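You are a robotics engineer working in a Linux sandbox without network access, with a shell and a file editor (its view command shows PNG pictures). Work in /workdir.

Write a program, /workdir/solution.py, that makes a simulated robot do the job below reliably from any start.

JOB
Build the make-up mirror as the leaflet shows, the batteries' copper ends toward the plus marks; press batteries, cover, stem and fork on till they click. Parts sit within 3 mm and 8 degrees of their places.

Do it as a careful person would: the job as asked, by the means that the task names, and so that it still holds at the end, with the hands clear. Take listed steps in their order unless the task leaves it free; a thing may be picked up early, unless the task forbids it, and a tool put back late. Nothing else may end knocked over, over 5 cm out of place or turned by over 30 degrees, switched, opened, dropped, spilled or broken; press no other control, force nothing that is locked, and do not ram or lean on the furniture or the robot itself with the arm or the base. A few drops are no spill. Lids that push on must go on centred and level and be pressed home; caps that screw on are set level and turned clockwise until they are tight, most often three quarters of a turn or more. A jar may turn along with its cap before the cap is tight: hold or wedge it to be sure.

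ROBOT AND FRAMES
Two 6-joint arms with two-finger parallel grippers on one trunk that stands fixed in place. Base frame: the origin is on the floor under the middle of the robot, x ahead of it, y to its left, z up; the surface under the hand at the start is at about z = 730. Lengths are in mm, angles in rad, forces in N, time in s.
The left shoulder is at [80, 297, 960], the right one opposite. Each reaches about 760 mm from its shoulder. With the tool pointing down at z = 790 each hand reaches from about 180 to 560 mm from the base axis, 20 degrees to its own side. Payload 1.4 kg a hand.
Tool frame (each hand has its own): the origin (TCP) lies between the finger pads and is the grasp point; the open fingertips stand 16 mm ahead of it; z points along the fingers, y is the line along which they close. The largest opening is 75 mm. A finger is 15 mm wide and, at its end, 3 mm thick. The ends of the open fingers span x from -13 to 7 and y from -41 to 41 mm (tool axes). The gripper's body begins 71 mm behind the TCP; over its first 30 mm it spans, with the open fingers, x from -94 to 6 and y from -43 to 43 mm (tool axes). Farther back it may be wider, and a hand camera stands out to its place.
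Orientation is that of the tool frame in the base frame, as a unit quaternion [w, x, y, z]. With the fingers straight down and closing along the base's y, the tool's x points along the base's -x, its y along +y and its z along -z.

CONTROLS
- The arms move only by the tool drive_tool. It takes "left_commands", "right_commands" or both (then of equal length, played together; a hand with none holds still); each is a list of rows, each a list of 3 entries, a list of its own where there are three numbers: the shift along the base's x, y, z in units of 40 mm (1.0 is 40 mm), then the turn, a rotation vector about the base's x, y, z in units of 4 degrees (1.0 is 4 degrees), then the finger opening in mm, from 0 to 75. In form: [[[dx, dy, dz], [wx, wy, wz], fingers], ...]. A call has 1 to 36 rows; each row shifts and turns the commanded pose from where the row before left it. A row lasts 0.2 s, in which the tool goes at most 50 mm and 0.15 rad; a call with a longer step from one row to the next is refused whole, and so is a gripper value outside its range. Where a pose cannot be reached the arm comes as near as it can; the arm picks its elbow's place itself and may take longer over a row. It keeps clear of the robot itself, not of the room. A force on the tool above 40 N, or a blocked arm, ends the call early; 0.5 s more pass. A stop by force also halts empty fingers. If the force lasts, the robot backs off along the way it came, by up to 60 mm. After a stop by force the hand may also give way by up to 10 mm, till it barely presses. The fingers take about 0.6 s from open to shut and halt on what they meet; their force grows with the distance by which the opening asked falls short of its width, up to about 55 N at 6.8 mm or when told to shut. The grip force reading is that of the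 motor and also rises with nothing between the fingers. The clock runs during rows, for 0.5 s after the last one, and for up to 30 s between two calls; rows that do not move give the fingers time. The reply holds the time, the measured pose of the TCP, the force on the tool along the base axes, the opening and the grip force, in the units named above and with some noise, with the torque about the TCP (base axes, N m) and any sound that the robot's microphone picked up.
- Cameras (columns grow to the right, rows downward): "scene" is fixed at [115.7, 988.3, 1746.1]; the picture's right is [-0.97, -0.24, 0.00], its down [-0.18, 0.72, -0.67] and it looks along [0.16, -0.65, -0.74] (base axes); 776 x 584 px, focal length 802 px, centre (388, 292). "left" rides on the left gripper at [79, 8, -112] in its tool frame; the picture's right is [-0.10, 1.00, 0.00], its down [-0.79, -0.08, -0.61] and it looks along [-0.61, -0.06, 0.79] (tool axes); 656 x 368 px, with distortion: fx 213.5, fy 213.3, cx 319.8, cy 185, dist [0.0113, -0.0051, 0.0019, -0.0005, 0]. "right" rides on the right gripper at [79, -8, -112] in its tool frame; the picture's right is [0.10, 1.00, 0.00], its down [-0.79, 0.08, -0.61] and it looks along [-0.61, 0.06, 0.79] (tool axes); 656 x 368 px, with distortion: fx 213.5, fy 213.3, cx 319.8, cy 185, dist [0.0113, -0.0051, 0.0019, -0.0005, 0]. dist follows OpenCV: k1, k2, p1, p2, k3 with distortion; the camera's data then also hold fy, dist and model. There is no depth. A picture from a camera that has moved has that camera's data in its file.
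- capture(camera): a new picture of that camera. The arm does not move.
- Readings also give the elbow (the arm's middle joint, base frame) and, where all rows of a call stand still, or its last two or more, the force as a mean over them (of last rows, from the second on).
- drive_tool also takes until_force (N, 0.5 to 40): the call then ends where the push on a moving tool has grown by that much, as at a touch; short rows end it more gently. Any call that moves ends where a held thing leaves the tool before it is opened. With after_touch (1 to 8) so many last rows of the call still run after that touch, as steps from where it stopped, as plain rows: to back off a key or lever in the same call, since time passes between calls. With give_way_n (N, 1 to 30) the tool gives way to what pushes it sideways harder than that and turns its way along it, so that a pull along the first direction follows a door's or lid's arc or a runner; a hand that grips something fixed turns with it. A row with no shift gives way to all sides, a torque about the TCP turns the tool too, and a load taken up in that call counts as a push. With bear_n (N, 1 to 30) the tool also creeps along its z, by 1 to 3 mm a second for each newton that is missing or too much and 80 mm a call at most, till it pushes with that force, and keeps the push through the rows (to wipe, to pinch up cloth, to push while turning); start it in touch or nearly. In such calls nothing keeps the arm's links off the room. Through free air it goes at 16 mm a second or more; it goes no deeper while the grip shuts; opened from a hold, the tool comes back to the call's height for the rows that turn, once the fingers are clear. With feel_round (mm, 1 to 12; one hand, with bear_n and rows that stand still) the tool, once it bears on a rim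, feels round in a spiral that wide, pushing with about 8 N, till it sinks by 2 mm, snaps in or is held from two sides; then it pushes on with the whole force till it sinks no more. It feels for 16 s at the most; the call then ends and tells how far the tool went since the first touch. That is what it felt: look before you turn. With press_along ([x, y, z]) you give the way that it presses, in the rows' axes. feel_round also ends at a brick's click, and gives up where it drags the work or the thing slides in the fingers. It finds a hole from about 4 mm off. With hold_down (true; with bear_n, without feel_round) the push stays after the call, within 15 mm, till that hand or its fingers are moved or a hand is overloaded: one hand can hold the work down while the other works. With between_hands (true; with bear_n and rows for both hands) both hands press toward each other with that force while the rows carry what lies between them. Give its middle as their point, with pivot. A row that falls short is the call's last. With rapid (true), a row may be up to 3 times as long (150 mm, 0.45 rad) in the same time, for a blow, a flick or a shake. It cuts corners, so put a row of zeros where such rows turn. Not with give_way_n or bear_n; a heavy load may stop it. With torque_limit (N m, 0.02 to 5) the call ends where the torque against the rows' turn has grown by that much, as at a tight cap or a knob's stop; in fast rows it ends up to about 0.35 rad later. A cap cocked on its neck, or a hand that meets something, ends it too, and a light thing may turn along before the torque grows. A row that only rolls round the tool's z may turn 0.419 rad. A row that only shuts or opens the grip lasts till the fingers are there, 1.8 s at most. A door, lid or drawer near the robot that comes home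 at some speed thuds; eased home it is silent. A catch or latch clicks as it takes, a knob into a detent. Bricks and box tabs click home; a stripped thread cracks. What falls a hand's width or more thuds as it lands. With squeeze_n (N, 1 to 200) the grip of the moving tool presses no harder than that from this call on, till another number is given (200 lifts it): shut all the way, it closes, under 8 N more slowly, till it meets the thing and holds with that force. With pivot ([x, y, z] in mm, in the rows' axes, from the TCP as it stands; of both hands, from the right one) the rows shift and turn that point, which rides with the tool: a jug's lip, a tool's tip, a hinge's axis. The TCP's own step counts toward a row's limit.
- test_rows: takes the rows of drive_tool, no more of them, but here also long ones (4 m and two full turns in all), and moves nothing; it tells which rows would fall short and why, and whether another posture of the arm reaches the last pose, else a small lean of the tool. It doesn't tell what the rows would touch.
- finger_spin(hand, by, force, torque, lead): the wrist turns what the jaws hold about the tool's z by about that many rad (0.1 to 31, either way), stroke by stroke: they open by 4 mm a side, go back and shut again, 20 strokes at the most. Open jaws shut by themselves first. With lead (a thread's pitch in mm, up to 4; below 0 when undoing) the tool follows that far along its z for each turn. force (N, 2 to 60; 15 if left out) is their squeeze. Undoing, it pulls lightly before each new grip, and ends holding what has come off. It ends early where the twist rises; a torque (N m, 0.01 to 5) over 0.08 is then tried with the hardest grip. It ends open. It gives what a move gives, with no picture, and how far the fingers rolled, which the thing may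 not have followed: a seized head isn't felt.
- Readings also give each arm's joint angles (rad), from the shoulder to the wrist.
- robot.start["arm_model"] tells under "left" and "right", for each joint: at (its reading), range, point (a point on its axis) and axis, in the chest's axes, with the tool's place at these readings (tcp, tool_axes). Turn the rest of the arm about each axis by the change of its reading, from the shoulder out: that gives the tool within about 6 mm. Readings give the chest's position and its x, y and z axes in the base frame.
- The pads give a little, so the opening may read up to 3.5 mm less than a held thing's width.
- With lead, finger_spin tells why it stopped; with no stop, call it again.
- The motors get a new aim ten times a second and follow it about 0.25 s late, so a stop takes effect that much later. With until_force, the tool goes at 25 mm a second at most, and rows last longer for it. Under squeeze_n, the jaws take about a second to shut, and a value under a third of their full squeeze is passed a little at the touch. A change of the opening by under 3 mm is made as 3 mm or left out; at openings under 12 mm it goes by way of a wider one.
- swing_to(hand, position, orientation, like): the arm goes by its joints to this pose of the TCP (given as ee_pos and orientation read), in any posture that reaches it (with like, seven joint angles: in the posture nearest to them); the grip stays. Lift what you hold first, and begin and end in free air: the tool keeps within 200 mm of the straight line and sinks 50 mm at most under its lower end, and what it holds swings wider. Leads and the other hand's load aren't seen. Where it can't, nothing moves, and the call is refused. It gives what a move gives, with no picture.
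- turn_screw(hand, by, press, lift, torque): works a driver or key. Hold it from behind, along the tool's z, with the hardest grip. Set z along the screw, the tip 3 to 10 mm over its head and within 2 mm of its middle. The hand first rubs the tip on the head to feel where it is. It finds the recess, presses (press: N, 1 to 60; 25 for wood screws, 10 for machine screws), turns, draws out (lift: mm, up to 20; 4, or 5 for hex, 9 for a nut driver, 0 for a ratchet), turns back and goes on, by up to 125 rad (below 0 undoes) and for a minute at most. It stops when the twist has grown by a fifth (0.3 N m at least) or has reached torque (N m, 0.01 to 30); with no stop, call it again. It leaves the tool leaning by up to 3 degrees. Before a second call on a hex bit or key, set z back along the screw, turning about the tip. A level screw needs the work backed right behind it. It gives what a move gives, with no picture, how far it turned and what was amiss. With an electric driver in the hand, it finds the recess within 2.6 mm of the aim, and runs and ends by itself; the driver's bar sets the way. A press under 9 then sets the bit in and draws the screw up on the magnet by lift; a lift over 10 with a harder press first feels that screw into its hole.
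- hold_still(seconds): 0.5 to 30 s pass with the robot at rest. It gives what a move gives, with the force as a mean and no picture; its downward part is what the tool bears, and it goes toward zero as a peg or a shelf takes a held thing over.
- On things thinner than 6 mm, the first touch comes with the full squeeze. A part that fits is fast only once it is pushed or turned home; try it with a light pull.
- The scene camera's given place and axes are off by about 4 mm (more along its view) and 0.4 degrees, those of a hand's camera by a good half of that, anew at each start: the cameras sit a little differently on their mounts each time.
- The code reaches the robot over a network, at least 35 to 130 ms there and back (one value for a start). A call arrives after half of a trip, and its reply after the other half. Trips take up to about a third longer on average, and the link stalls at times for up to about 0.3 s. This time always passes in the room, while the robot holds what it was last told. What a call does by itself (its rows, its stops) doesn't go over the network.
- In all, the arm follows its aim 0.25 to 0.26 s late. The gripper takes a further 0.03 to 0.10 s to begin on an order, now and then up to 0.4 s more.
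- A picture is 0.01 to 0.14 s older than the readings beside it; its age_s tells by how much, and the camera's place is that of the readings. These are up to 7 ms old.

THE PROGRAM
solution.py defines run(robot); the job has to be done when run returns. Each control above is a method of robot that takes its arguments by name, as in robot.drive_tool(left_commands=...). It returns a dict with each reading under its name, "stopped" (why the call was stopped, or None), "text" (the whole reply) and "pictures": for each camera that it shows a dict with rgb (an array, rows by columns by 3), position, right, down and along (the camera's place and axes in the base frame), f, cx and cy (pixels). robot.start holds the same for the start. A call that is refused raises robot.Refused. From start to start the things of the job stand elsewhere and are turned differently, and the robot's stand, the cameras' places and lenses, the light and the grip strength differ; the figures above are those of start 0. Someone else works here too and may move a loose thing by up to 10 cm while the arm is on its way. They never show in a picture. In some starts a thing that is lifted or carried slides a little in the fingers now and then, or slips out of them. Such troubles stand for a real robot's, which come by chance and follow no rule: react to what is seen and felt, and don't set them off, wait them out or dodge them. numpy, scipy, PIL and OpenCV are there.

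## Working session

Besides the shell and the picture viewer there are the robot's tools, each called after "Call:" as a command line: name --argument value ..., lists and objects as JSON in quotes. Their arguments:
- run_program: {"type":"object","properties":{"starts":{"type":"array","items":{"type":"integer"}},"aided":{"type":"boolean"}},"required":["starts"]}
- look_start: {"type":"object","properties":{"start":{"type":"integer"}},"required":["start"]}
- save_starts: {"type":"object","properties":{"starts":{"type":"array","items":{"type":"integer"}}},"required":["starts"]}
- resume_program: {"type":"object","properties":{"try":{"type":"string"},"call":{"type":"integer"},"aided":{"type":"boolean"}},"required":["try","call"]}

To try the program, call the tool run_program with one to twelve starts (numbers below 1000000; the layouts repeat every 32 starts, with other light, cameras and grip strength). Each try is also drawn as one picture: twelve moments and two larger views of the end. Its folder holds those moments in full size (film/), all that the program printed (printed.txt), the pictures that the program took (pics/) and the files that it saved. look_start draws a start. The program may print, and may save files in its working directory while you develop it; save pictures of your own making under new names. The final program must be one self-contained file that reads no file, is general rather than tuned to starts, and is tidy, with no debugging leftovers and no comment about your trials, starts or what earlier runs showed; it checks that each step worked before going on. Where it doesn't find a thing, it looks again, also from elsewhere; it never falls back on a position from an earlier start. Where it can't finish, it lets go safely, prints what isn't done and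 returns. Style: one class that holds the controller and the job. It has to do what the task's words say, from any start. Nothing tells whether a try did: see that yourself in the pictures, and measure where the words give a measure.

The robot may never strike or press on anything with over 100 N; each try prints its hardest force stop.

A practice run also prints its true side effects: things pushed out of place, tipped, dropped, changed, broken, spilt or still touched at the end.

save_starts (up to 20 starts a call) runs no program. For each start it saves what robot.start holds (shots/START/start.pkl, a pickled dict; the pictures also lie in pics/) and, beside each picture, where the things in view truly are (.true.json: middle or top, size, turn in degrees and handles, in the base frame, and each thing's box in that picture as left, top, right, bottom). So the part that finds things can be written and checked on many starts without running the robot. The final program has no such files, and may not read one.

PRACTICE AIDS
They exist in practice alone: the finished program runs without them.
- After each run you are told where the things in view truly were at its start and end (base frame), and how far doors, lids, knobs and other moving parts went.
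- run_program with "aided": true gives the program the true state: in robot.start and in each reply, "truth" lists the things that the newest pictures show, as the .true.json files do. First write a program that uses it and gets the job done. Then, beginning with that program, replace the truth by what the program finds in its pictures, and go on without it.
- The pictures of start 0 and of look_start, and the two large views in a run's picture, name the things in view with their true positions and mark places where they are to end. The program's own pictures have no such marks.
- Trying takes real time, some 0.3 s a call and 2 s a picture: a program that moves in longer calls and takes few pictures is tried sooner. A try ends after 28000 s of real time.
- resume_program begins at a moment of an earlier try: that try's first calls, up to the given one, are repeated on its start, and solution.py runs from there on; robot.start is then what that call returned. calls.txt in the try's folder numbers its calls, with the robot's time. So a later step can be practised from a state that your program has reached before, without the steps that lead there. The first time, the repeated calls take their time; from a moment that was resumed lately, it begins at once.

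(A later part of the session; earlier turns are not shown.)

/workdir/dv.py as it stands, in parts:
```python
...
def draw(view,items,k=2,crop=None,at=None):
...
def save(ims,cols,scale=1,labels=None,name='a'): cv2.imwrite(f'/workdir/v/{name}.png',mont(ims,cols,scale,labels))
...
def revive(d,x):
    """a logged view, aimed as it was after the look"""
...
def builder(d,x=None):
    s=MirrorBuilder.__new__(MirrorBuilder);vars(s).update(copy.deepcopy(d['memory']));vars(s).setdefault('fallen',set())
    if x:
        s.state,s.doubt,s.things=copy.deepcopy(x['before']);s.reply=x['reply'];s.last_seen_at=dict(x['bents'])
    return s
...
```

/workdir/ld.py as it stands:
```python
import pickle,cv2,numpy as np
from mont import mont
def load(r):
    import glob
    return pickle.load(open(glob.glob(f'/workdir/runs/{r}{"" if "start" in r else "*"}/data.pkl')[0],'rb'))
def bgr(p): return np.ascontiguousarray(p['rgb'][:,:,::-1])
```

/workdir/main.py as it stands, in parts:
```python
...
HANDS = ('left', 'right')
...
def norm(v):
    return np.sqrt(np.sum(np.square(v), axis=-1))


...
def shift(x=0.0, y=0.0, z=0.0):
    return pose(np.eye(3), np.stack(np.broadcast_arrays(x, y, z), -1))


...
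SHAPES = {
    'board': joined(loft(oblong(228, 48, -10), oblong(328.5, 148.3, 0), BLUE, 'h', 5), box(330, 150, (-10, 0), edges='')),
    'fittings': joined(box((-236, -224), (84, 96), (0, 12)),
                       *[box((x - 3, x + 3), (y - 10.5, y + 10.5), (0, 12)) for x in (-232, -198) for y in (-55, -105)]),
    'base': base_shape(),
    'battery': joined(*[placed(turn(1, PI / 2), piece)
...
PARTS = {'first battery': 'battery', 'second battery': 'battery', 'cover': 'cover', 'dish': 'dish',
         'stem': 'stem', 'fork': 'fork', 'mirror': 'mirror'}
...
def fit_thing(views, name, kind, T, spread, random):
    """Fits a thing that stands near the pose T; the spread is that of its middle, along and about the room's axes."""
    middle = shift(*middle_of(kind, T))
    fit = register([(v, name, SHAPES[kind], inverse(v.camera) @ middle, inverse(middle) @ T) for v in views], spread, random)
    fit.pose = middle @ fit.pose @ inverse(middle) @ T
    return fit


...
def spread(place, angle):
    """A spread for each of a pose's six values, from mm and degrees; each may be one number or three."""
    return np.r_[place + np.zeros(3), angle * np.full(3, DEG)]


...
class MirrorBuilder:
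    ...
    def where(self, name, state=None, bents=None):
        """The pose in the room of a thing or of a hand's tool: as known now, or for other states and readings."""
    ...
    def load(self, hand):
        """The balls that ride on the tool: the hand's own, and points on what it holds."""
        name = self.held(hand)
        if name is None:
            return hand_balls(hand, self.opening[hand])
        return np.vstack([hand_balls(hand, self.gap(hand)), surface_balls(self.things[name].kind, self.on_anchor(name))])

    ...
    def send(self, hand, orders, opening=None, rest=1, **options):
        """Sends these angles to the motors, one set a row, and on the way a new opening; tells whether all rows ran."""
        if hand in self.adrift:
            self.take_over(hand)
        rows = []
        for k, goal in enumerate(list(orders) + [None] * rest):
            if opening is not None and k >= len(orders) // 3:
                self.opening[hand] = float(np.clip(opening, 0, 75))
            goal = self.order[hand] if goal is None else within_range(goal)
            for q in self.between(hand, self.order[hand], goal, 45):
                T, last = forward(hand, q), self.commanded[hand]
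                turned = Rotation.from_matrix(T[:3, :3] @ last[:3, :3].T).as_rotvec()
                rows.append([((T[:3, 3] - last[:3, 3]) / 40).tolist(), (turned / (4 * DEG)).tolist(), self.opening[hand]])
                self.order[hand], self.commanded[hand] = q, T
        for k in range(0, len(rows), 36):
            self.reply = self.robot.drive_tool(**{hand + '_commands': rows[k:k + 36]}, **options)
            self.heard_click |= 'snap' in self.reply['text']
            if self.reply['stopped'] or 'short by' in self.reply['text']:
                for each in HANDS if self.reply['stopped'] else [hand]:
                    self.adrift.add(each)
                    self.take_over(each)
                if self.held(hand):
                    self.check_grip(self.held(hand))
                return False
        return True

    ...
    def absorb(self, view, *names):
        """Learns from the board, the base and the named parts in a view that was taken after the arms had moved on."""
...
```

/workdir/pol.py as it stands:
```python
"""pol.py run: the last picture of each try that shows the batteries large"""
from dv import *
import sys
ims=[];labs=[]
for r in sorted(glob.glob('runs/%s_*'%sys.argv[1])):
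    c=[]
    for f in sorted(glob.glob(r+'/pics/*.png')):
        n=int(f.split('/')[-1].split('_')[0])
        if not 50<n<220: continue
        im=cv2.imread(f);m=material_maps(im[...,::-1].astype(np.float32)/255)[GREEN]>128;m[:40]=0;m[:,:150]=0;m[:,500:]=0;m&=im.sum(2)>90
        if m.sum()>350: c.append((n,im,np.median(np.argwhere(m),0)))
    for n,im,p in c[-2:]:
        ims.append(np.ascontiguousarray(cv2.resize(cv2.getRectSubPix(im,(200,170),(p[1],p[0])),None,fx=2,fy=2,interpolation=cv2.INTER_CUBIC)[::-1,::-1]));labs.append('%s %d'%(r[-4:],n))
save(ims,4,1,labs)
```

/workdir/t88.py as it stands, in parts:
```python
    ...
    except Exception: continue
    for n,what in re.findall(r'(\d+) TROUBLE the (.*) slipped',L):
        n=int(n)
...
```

View /workdir/v/a.png

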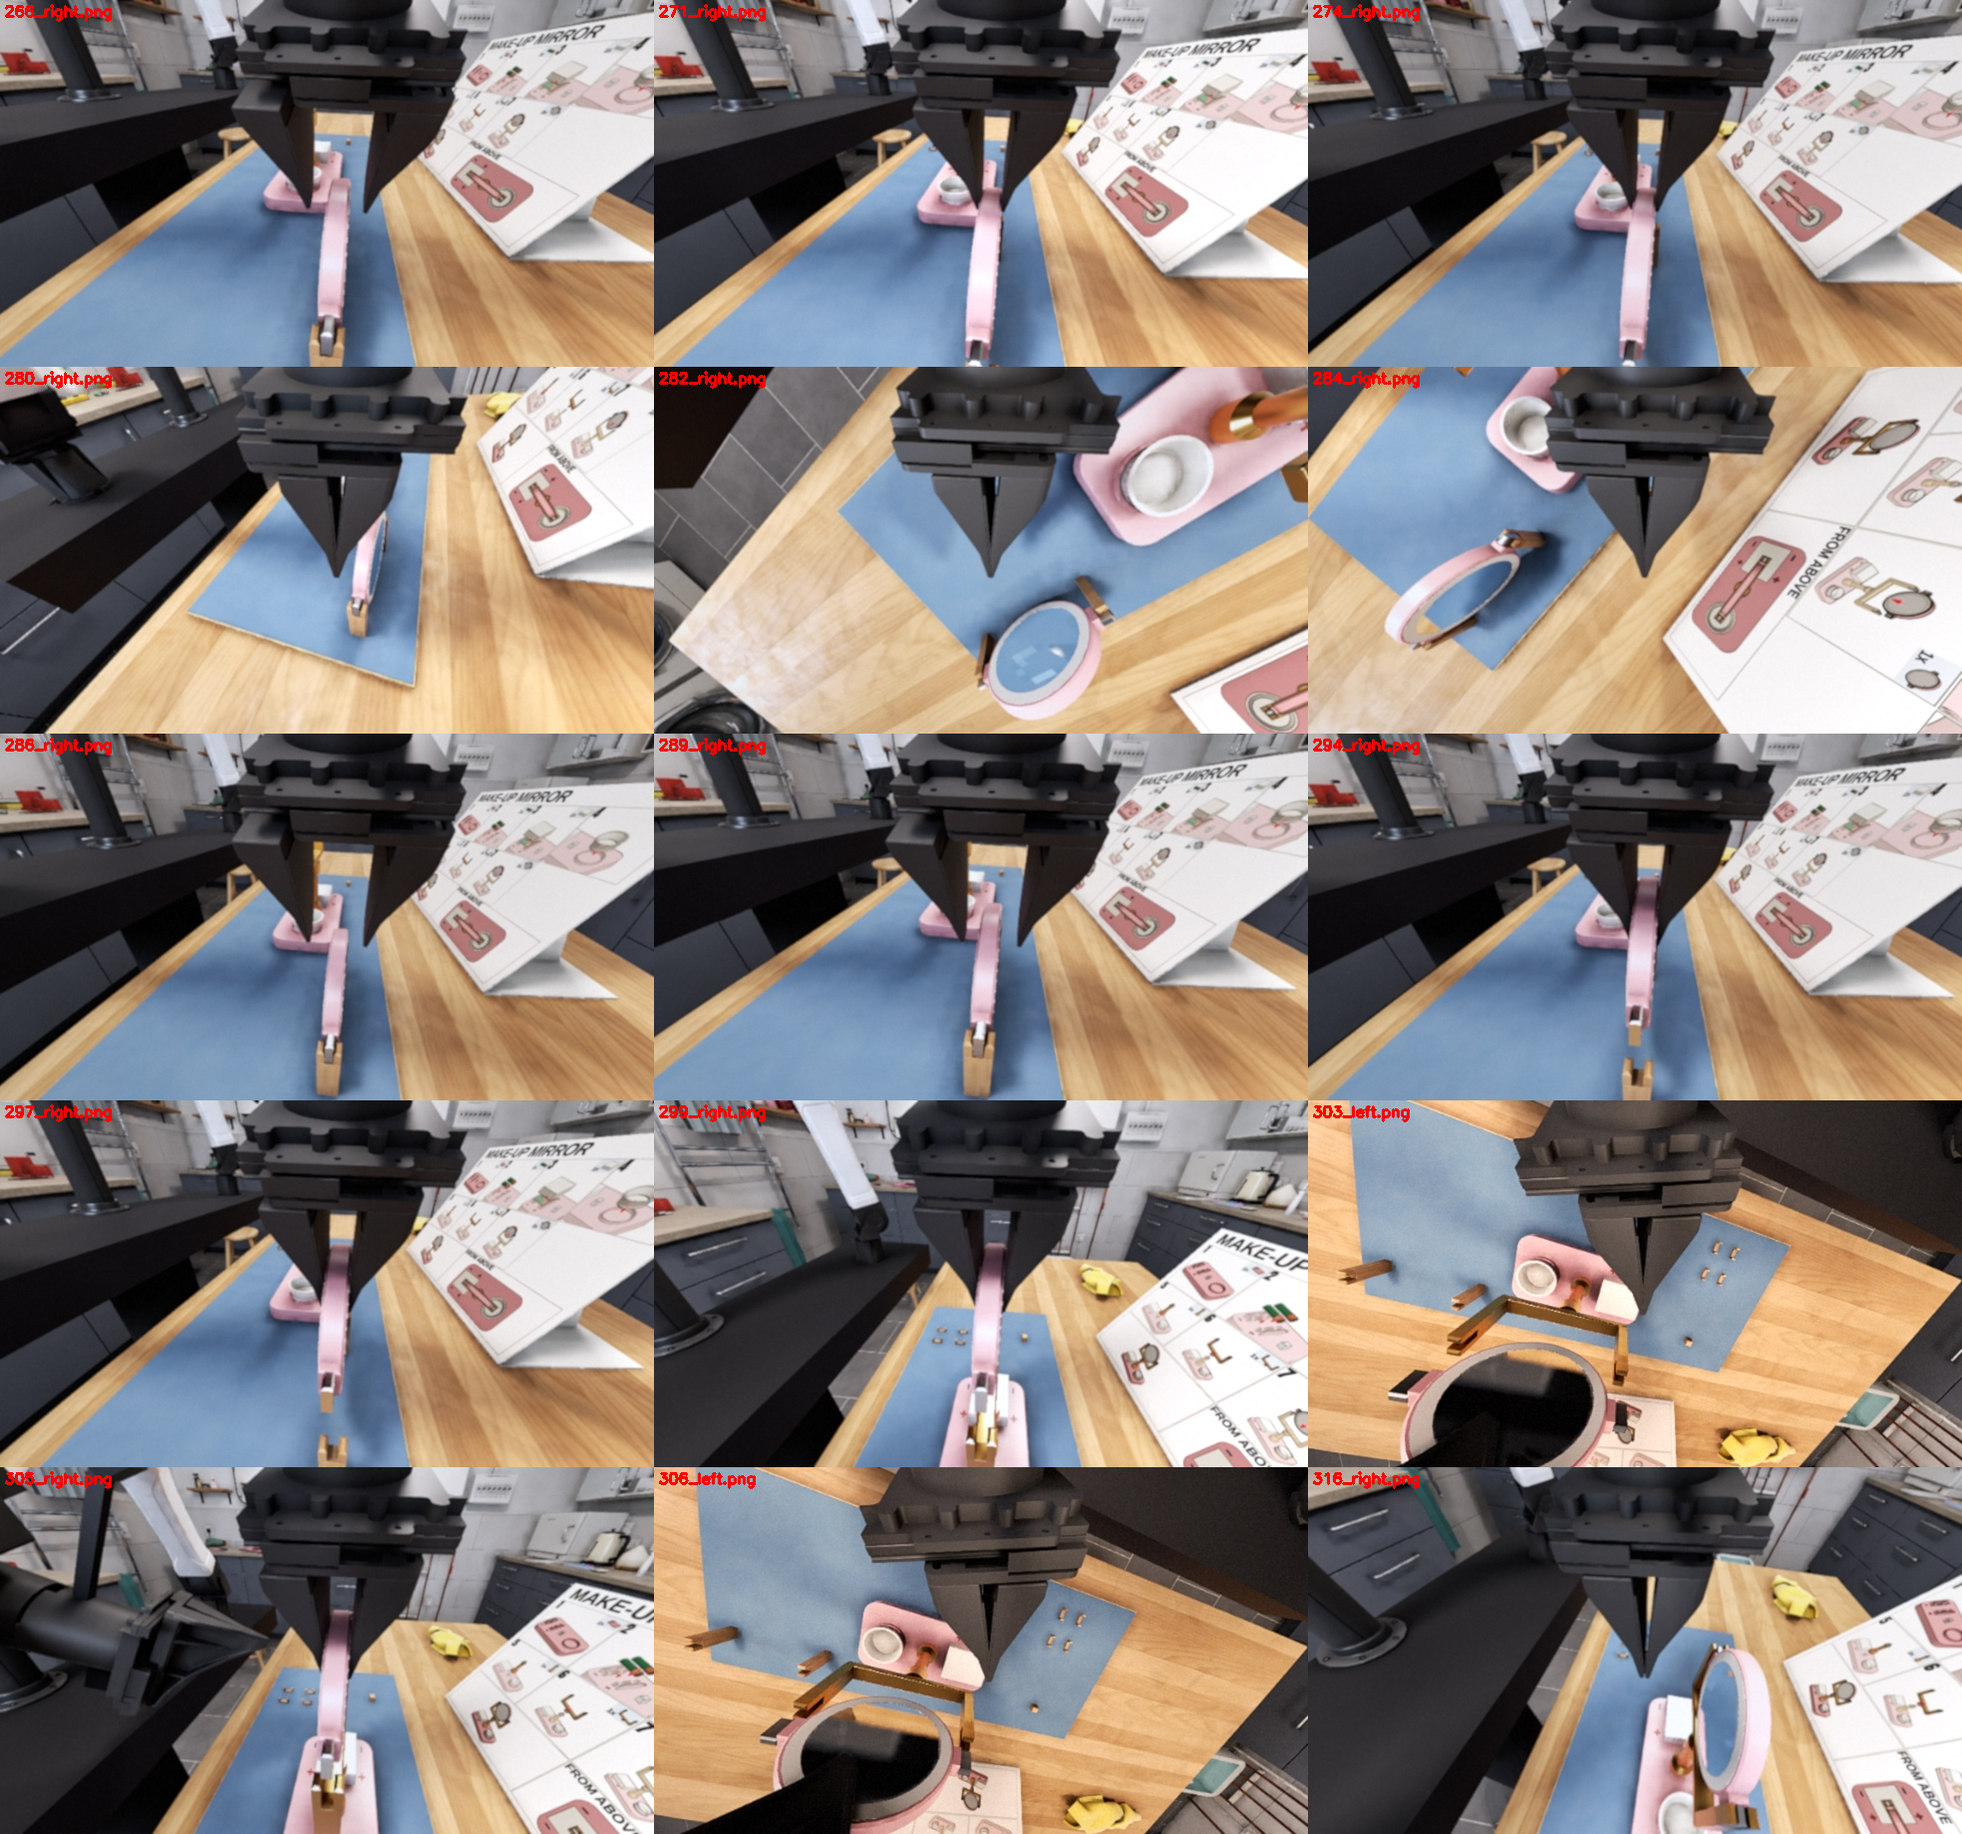

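```bash
cd /workdir && sed -n 222,242p runs/080_start1015/calls.txt | awk '{printf "%s:%s:%s ",$1,$2,substr($4,1,3)}'; echo; cat t106.py t75.py; export OMP_NUM_THREADS=1 OPENBLAS_NUM_THREADS=1; timeout 200 python t106.py | tail -30
```

```text
222:483.9:dri 223:485.7:dri 224:490.4:dri 225:490.5:cap 226:493.1:dri 227:493.1:cap 228:495.1:dri 229:497.9:dri 230:499.1:dri 231:501.2:dri 232:501.3:cap 233:502.7:dri 234:504.1:dri 235:504.1:cap 236:506.0:dri 237:506.8:swi 238:507.5:swi 239:509.9:dri 240:510.0:cap 241:516.0:dri 242:516.1:cap 
"""mirror takes: grip readings and how far it slid"""
from dv import *
import sys
for run in sorted(sum([glob.glob('runs/%s*'%r) for r in sys.argv[1:]],[])):
    try: d=load(run[5:])
    except Exception: continue
    calls={c[0]:c for c in d['calls']};prev=None
    for x in d['views']:
        if 'after' not in x or 'mirror' not in x['names'] or 'mirror' not in x['before'][2]: continue
        h=x['before'][2]['mirror'].anchor
        if h in HANDS and prev is not None:
            t0=[t for t in prev['truth'] if t['name'].endswith('mirror')];t1=[t for t in x['truth'] if t['name'].endswith('mirror')]
            cs=[calls[n] for n in range(prev['call']+1,x['call'])];k=[i for i,c in enumerate(cs) if 'squeeze_n' in c[2]][0]
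            lift=cs[-1][3][h+'_ee_pos'][2]-cs[-2][3][h+'_ee_pos'][2]
            T=forward(h,joints_from_reading(h,cs[k][3][h+'_joint angles']));M=prev['after']['mirror'][1];R=(inverse(M)@T)
            print(run[5:],'slid %4.1f'%(lift-(t1[0]['centre'][2]-t0[0]['centre'][2])),'y',R[:3,1].round(2),*['%s:%.1f/%.0f'%(c[2].get('squeeze_n',''),c[3][h+'_finger_gap'],c[3][h+'_finger_force']) for c in cs[k:]+[calls[x['call']+1]] if h+'_finger_gap' in c[3]]);break
        prev=x
"""mirror plans in all layouts: hand, tilt, slant, cost, pinch place"""
from t65 import *
def one(s):
    m=s.plan_move('mirror');o=''
    if m.cost>3.5:
        sw=s.best_swing('mirror',m.cost);s.things['board'].home=s.things['board'].home@swung(sw);o='[%.1f sw%d]'%(m.cost,sw);m=s.plan_move('mirror')
    if np.isinf(m.cost): return o+'-'
    return o+'%s%d/s%d(%.1f)%s'%(m.hand[0],tl(m.tool),norm(untwist(inverse(s.where('mirror')@m.hold['pose'])@m.tool)[3:])/DEG,m.cost,np.rint((m.hold['pose']@shift(z=m.hold['depth']))[[0,2],3]).astype(int))
for n in range(32):
    s=pickle.load(open(f'cache/s{n}.pkl','rb'));s.grips=G;s.draws=0;s.board_was=s.where('board');s.put('leaflet','leaflet',s.where('leaflet'));seat_all(s,list(PARTS)[:6]);print(n,one(s),end='; ')
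```

```bash
cd /workdir && export OMP_NUM_THREADS=1 OPENBLAS_NUM_THREADS=1; (timeout 200 python t106.py 05 06 07 > o1.txt 2>&1 & timeout 200 python t75.py > o2.txt 2>&1; wait); wc -l o1.txt; awk '{print $3}' o1.txt | sort -n | tr '\n' ' '; echo; awk '$3>6' o1.txt; cat o2.txt
```

```text
108 o1.txt
0.4 0.5 0.5 0.7 0.7 0.8 0.8 0.9 0.9 1.0 1.0 1.0 1.1 1.1 1.1 1.1 1.1 1.2 1.3 1.3 1.3 1.3 1.3 1.3 1.3 1.4 1.4 1.4 1.4 1.4 1.4 1.5 1.5 1.5 1.5 1.5 1.5 1.5 1.5 1.5 1.5 1.6 1.6 1.6 1.6 1.6 1.6 1.7 1.7 1.7 1.7 1.7 1.8 1.8 1.9 1.9 1.9 1.9 1.9 1.9 1.9 1.9 2.0 2.0 2.0 2.0 2.0 2.0 2.0 2.0 2.0 2.1 2.1 2.2 2.2 2.2 2.2 2.2 2.3 2.3 2.3 2.4 2.4 2.4 2.5 2.5 2.5 2.6 2.7 2.7 2.9 3.1 3.4 3.5 3.5 3.5 3.5 3.5 3.7 3.8 3.8 4.1 7.4 11.8 19.5 31.4 31.4 32.7 
050_start212 slid  7.4 y [0.02 1.   0.09] 14:15.2/12 :14.1/13 50:13.7/50
062_start188 slid 19.5 y [ 0.   -1.    0.01] 14:13.9/9 50:13.6/49 :13.6/50 50:13.6/50
071_start219 slid 31.4 y [ 0.01 -1.   -0.01] 14:14.0/11 50:13.8/45 :13.5/43 50:13.5/43
072_start219 slid 31.4 y [ 0.01 -1.   -0.02] 14:14.0/11 50:13.8/45 :13.5/43 50:13.5/43
073_start220 slid 32.7 y [ 0.   -1.    0.02] 14:13.9/10 50:13.7/49 :13.7/50 50:13.7/50
073_start308 slid 11.8 y [0.06 0.99 0.09] 14:17.2/10 :13.9/11 50:13.7/49
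Traceback (most recent call last):
  File "/workdir/t75.py", line 10, in <module>
    s=pickle.load(open(f'cache/s{n}.pkl','rb'));s.grips=G;s.draws=0;s.board_was=s.where('board');s.put('leaflet','leaflet',s.where('leaflet'));seat_all(s,list(PARTS)[:6]);print(n,one(s),end='; ')
                                                                                                                                                                                   ~~~^^^
  File "/workdir/t75.py", line 4, in one
    m=s.plan_move('mirror');o=''
  File "/workdir/main.py", line 1702, in plan_move
    if name in self.fallen and any(len(s.holds) for s in starts):
               ^^^^^^^^^^^
AttributeError: 'MirrorBuilder' object has no attribute 'fallen'
```

```bash
cd /workdir && python - <<'EOF'
import json,glob
for n in (264,266,271,274,286,289,294,297,299):
    f=glob.glob('runs/080_start1015/pics/%03d_*.json'%n)
    if f: p=json.load(open(f[0]));p=p['camera'] if isinstance(p.get('camera'),dict) else p;print(n,p['position'])
EOF
sed -i 's/s.grips=G;s.draws=0;/s.grips=G;s.draws=0;s.fallen=set();/' t75.py; export OMP_NUM_THREADS=1 OPENBLAS_NUM_THREADS=1; timeout 200 python t75.py; echo; cat > t115.py <<'EOF'
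"""when slips come: height of the tool over where it took the part, and time since"""
from dv import *
import re
out=[]
for f in sorted(glob.glob('runs/0[567]*/log.txt')):
    ms=list(re.finditer(r'(\d+) TROUBLE the (.*) slipped',open(f).read()))
    if not ms: continue
    try: d=load(f.split('/')[1])
    except Exception: continue
    calls={c[0]:c for c in d['calls']}
    for m in ms:
        n=int(m[1])
        try:
            k=max(i for i in calls if i<=n and 'squeeze_n' in calls[i][2]);h=[a for a in calls[k][2] if 'commands' in a][0][:-9]
            e=max(i for i in calls if i<=n and calls[i][1]=='drive_tool');a,b=calls[k][3],calls[e][3]
            out.append((m[2][-5:],round(b[h+'_ee_pos'][2]-a[h+'_ee_pos'][2]),round(norm(np.subtract(b[h+'_ee_pos'],a[h+'_ee_pos'])[:2])),round(b['time_s']-a['time_s'])))
        except Exception: pass
print(sorted(out))
EOF
python t115.py
```

```text
264 [480.3, -415.7, 963.2]
266 [480.3, -397.2, 925.4]
271 [478.6, -387.9, 943.5]
274 [476.5, -387.9, 953.4]
286 [480.4, -431.1, 960.4]
289 [481.7, -413.4, 926.1]
294 [478.7, -404.6, 945.2]
297 [477.8, -404.4, 956.5]
299 [411.8, -175.7, 1086.9]
0 l42/s0(2.4)[-13  37]; 1 r24/s0(1.6)[ 1 39]; 2 r24/s0(1.0)[15 35]; 3 r36/s0(2.0)[ 9 38]; 4 [4.0 sw0]r54/s0(4.0)[20 33]; 5 r30/s4(2.2)[ 5 39]; 6 r30/s0(3.1)[-11  40]; 7 r30/s6(3.3)[-11  40]; 8 r48/s0(3.2)[17 35]; 9 r18/s0(1.2)[12 36]; 10 r30/s0(1.7)[19 33]; 11 r24/s0(0.9)[ 1 39]; 12 [inf sw5]r30/s4(2.1)[19 33]; 13 r42/s0(2.9)[25 28]; 14 r24/s0(0.9)[ 1 39]; 15 r42/s0(2.7)[25 28]; 16 r30/s4(2.8)[-11  40]; 17 r18/s0(0.8)[12 36]; 18 [12.2 sw3]r30/s4(2.0)[ 5 39]; 19 r36/s0(2.3)[22 31]; 20 [inf sw8]r36/s6(3.1)[22 31]; 21 r30/s4(2.0)[ 5 39]; 22 r29/s0(1.5)[19 33]; 23 r24/s0(0.9)[ 1 39]; 24 [inf sw5]r36/s6(2.7)[ 9 38]; 25 [4.1 sw0]r42/s0(4.1)[35 17];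 26 [8.3 sw5]r59/s0(4.1)[24 31]; 27 r24/s0(0.8)[ 1 39]; 28 r42/s0(2.4)[13 37]; 29 r18/s0(1.1)[12 36]; 30 r29/s0(1.3)[ 5 39]; 31 l47/s0(3.0)[-17  35]; 
[('cover', 30, 2, 2), ('cover', 73, 34, 4), ('cover', 89, 10, 10), ('cover', 98, 12, 6), ('cover', 102, 10, 4), ('cover', 105, 10, 8), ('cover', 105, 90, 5), ('cover', 106, 33, 5), ('cover', 113, 18, 6), ('cover', 130, 9, 4), ('cover', 131, 61, 6), ('cover', 134, 117, 5), ('dish', 29, 1, 2), ('dish', 30, 1, 2), ('dish', 51, 34, 11), ('dish', 88, 58, 5), ('dish', 92, 1, 10), ('dish', 102, 5, 4), ('fork', 28, 5, 2), ('fork', 29, 2, 2), ('fork', 30, 3, 2), ('fork', 32, 3, 2), ('fork', 33, 7, 2), ('fork', 36, 5, 2), ('fork', 79, 82, 7), ('fork', 104, 15, 4), ('fork', 123, 68, 6), ('fork', 139, 42, 6), ('fork', 273, 54, 15), ('stem', 28, 0, 2), ('stem', 30, 2, 2), ('stem', 30, 2, 2), ('stem', 30, 2, 2), ('stem', 32, 5, 2), ('stem', 33, 2, 2), ('stem', 52, 10, 6), ('stem', 91, 67, 8), ('stem', 92, 49, 4), ('stem', 98, 26, 4), ('stem', 115, 22, 4), ('ttery', 14, 180, 13), ('ttery', 28, 1, 1), ('ttery', 28, 3, 2), ('ttery', 29, 1, 2), ('ttery', 29, 4, 2), ('ttery', 31, 1, 4), ('ttery', 94, 44, 4)]
```

```bash
cd /workdir && cat > t116.py <<'EOF'
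"""first look at the lifted mirror: is a slide seen?"""
from dv import *
import sys
def first(run):
    d=load(run);return d,next(x for x in d['views'] if 'after' in x and 'mirror' in x['names'] and x['before'][2]['mirror'].anchor in HANDS)
if __name__=='__main__':
  ims=[]
  for run in sys.argv[1:]:
    try: d,x=first(run)
    except Exception: continue
    s=builder(d,x);v=revive(d,x);s.done=set(PARTS)-{'mirror'};s.lost=set();T=s.where('mirror');s.absorb(v,'mirror');a=(s.where('mirror')-T)[2,3]
    s=builder(d,x);s.done=set(PARTS)-{'mirror'};s.lost=set();s.absorb(v);T=s.where('mirror')
    fits=[fit_thing([v],'mirror','mirror',shift(z=-k)@T,spread((2,3,5),(3,2,2)),s.random) for k in (0,10,20,30)]
    t=[t for t in x['truth'] if t['name'].endswith('mirror')][0]
    print(run[-8:],'true %.0f now %.0f |'%(t['centre'][2]-T[2,3],a),*['%.0f:%.2f/%.1f'%((f.pose-T)[2,3],f.score,f.merit) for f in fits])
    ims.append(draw(v,[('mirror',SHAPES['mirror'],max(fits,key=lambda f:f.merit).pose,(0,255,0))],2,(240,600)))
  save(ims[:8],8)
EOF
export OMP_NUM_THREADS=1 OPENBLAS_NUM_THREADS=1; python t116.py 062_start188 071_start219 073_start220 073_start308 $(ls runs | grep -E '^07[34]' | head -14)
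```

```text
start188 true -3 now 1 | -1:0.14/1.7 -10:0.16/4.0 -16:0.15/3.0 -28:0.20/10.0
start219 true -33 now -25 | -2:0.37/13.6 -13:0.41/14.8 -24:0.38/17.0 -32:0.40/23.0
start220 true -14 now -2 | -0:0.16/2.8 -13:0.17/4.3 -22:0.18/4.5 -30:0.19/4.6
start308 true 12 now -6 | 5:0.15/1.6 -4:0.09/-1.1 -20:0.03/1.2 -30:0.03/1.4
start220 true -14 now -2 | -0:0.16/2.8 -13:0.17/4.3 -22:0.18/4.5 -30:0.19/4.6
start221 true 13 now 2 | 2:0.24/9.3 -10:0.30/10.5 -23:0.26/9.9 -29:0.36/12.8
start222 true 10 now 0 | 2:0.13/2.9 -11:0.14/3.6 -20:0.13/3.3 -29:0.15/3.9
start223 true 23 now 1 | 1:0.06/2.6 -9:0.04/1.6 -18:0.03/1.2 -28:0.02/1.0
start224 true 22 now 1 | -1:0.04/1.6 -11:0.03/1.3 -16:0.04/1.2 -32:0.02/0.7
start225 true 16 now 1 | 5:0.23/7.0 -13:0.18/6.1 -21:0.27/8.8 -32:0.29/9.7
start262 true 18 now 1 | 3:0.24/6.7 -7:0.27/5.4 -18:0.12/3.7 -29:0.29/5.3
start308 true 12 now -6 | 5:0.15/1.6 -4:0.09/-1.1 -20:0.03/1.2 -30:0.03/1.4
start226 true 9 now 1 | -1:0.21/3.0 -10:0.17/8.5 -23:0.22/11.4 -29:0.24/12.6
start227 true 15 now 0 | -4:0.19/5.1 -8:0.20/6.2 -20:0.20/6.3 -31:0.19/6.2
start228 true 19 now -1 | 3:0.14/5.5 -11:0.12/5.7 -19:0.12/5.2 -26:0.12/4.0
start229 true 20 now 3 | 2:0.23/6.1 -10:0.17/4.3 -18:0.28/6.5 -29:0.26/4.7
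start231 true 19 now 2 | 3:0.14/5.0 -8:0.13/4.3 -18:0.11/2.6 -24:0.12/1.5
start232 true 17 now 0 | -0:0.16/8.4 -6:0.18/8.5 -20:0.14/7.5 -27:0.11/5.6
```

View /workdir/v/a.png

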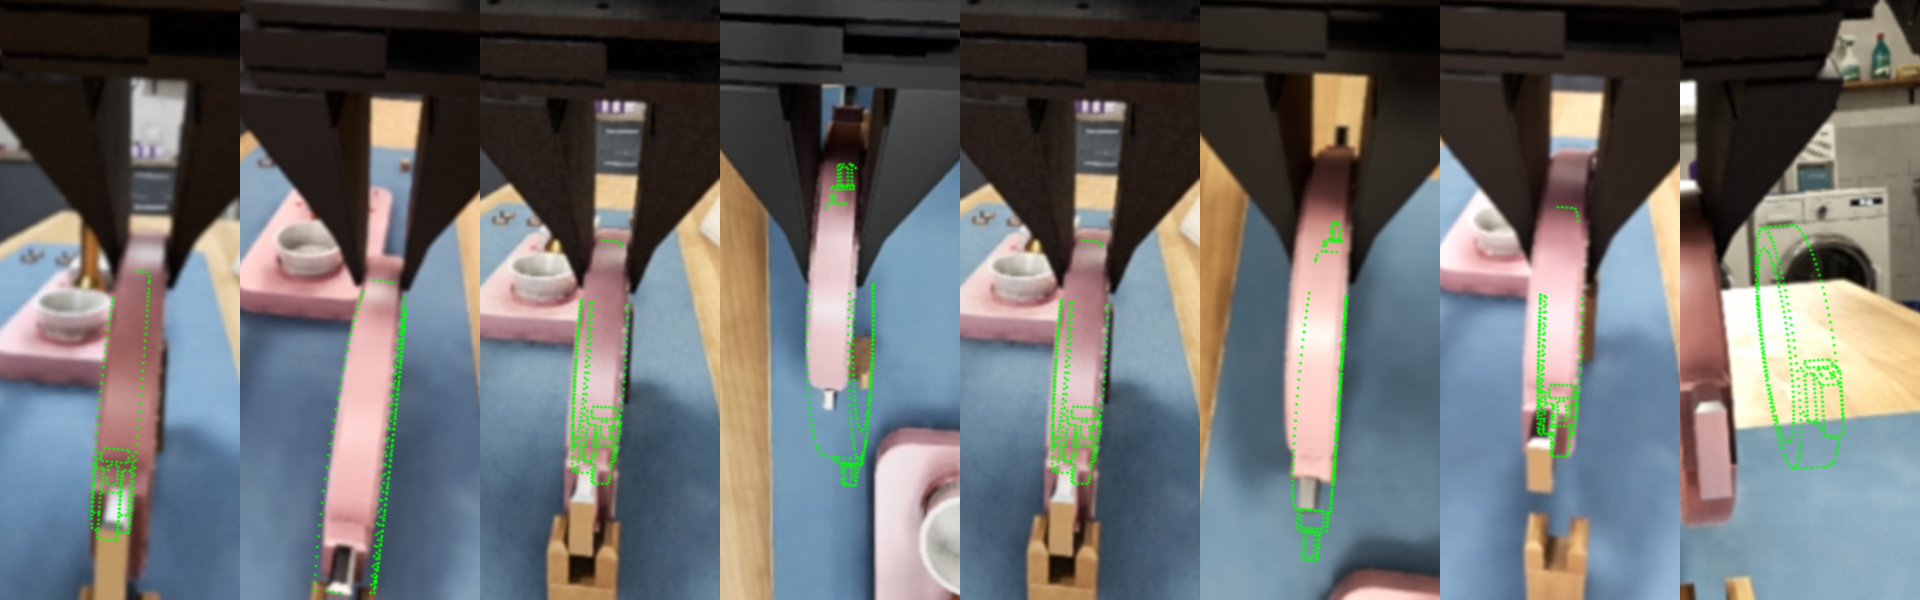

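```bash
cd /workdir && cmp solution.py old/solution_080.py && wc solution.py && python pol.py 080; ls
```

```text
  2134  15169 117868 solution.py
__pycache__
build.sh
cache
chk.py
ck.py
dev.py
dv.py
ed
end.py
ex1.py
final.sh
ld.py
main.py
mont.py
mv.py
near.py
o1.txt
o2.txt
old
pics
pol.py
pv.py
px.pkl
resume.txt
runs
s_back.py
s_flip.py
s_flip2.py
s_job.py
s_quit.py
s_take.py
shots
solution.py
src
start0
sv.py
t1.py
t10.py
t100.py
t101.py
t102.py
t103.py
t104.py
t105.py
t106.py
t107.py
t108.py
t109.py
t11.py
t110.py
t111.py
t112.py
t113.py
t114.py
t115.py
t116.py
t12.py
t13.py
t2.py
t20.py
t21.py
t22.py
t3.py
t30.py
t31.py
t32.py
t33.py
t4.py
t40.py
t41.py
t42.py
t43.py
t44.py
t45.py
t46.py
t47.py
t48.py
t49.py
t5.py
t50.py
t51.py
t52.py
t53.py
t54.py
t55.py
t56.py
t57.py
t58.py
t59.py
t6.py
t60.py
t61.py
t62.py
t63.py
t64.py
t65.py
t66.py
t67.py
t68.py
t69.py
t7.py
t70.py
t71.py
t72.py
t73.py
t74.py
t75.py
t76.py
t77.py
t78.py
t79.py
t8.py
t80.py
t81.py
t82.py
t83.py
t84.py
t85.py
t86.py
t87.py
t88.py
t89.py
t9.py
t90.py
t91.py
t92.py
t93.py
t94.py
t95.py
t96.py
t97.py
t98.py
t99.py
tab.py
top.py
tr.py
truth.pkl
v
zoom.py
```

View /workdir/v/a.png

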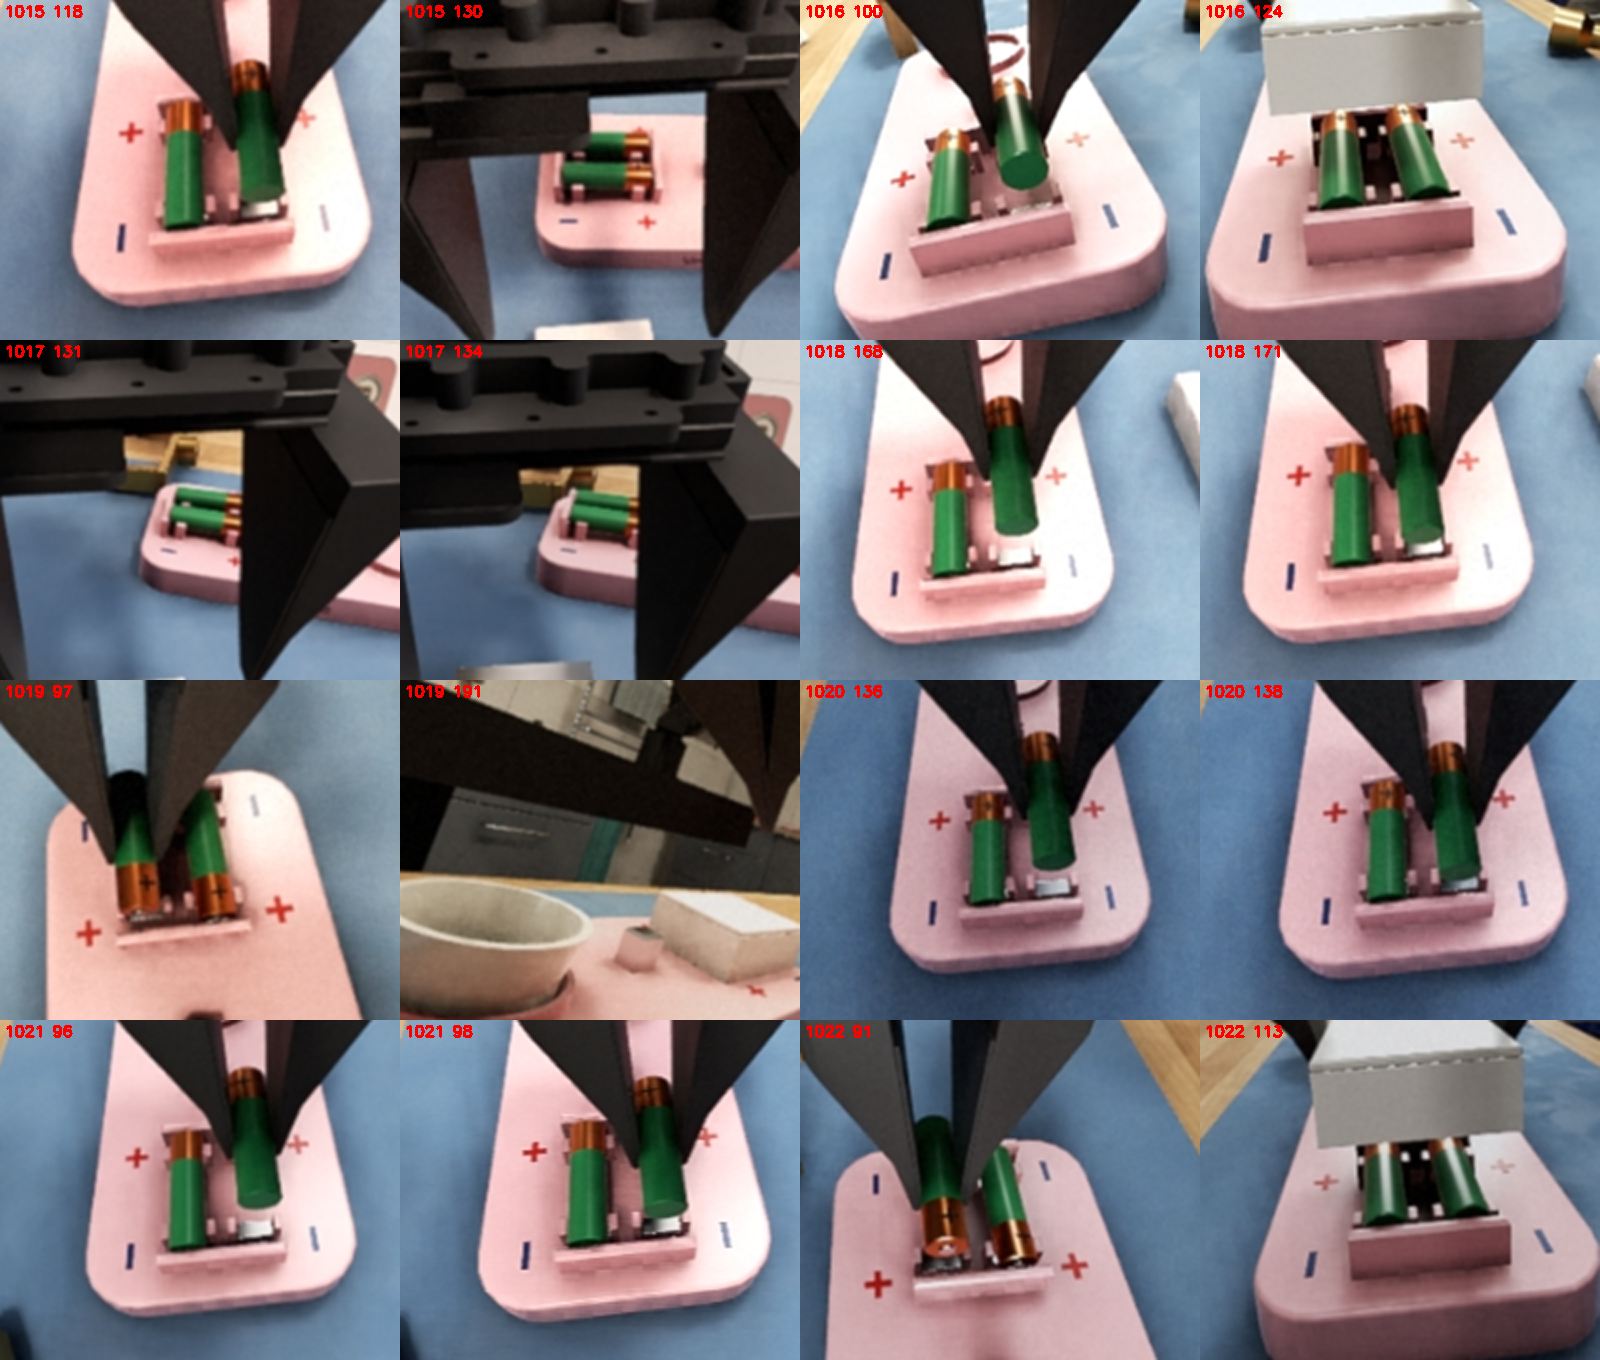

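```bash
cd /workdir && cat pol.py
```

```text
"""pol.py run: the last picture of each try that shows the batteries large"""
from dv import *
import sys
ims=[];labs=[]
for r in sorted(glob.glob('runs/%s_*'%sys.argv[1])):
    c=[]
    for f in sorted(glob.glob(r+'/pics/*.png')):
        n=int(f.split('/')[-1].split('_')[0])
        if not 50<n<220: continue
        im=cv2.imread(f);m=material_maps(im[...,::-1].astype(np.float32)/255)[GREEN]>128;m[:40]=0;m[:,:150]=0;m[:,500:]=0;m&=im.sum(2)>90
        if m.sum()>350: c.append((n,im,np.median(np.argwhere(m),0)))
    for n,im,p in c[-2:]:
        ims.append(np.ascontiguousarray(cv2.resize(cv2.getRectSubPix(im,(200,170),(p[1],p[0])),None,fx=2,fy=2,interpolation=cv2.INTER_CUBIC)[::-1,::-1]));labs.append('%s %d'%(r[-4:],n))
save(ims,4,1,labs)
```

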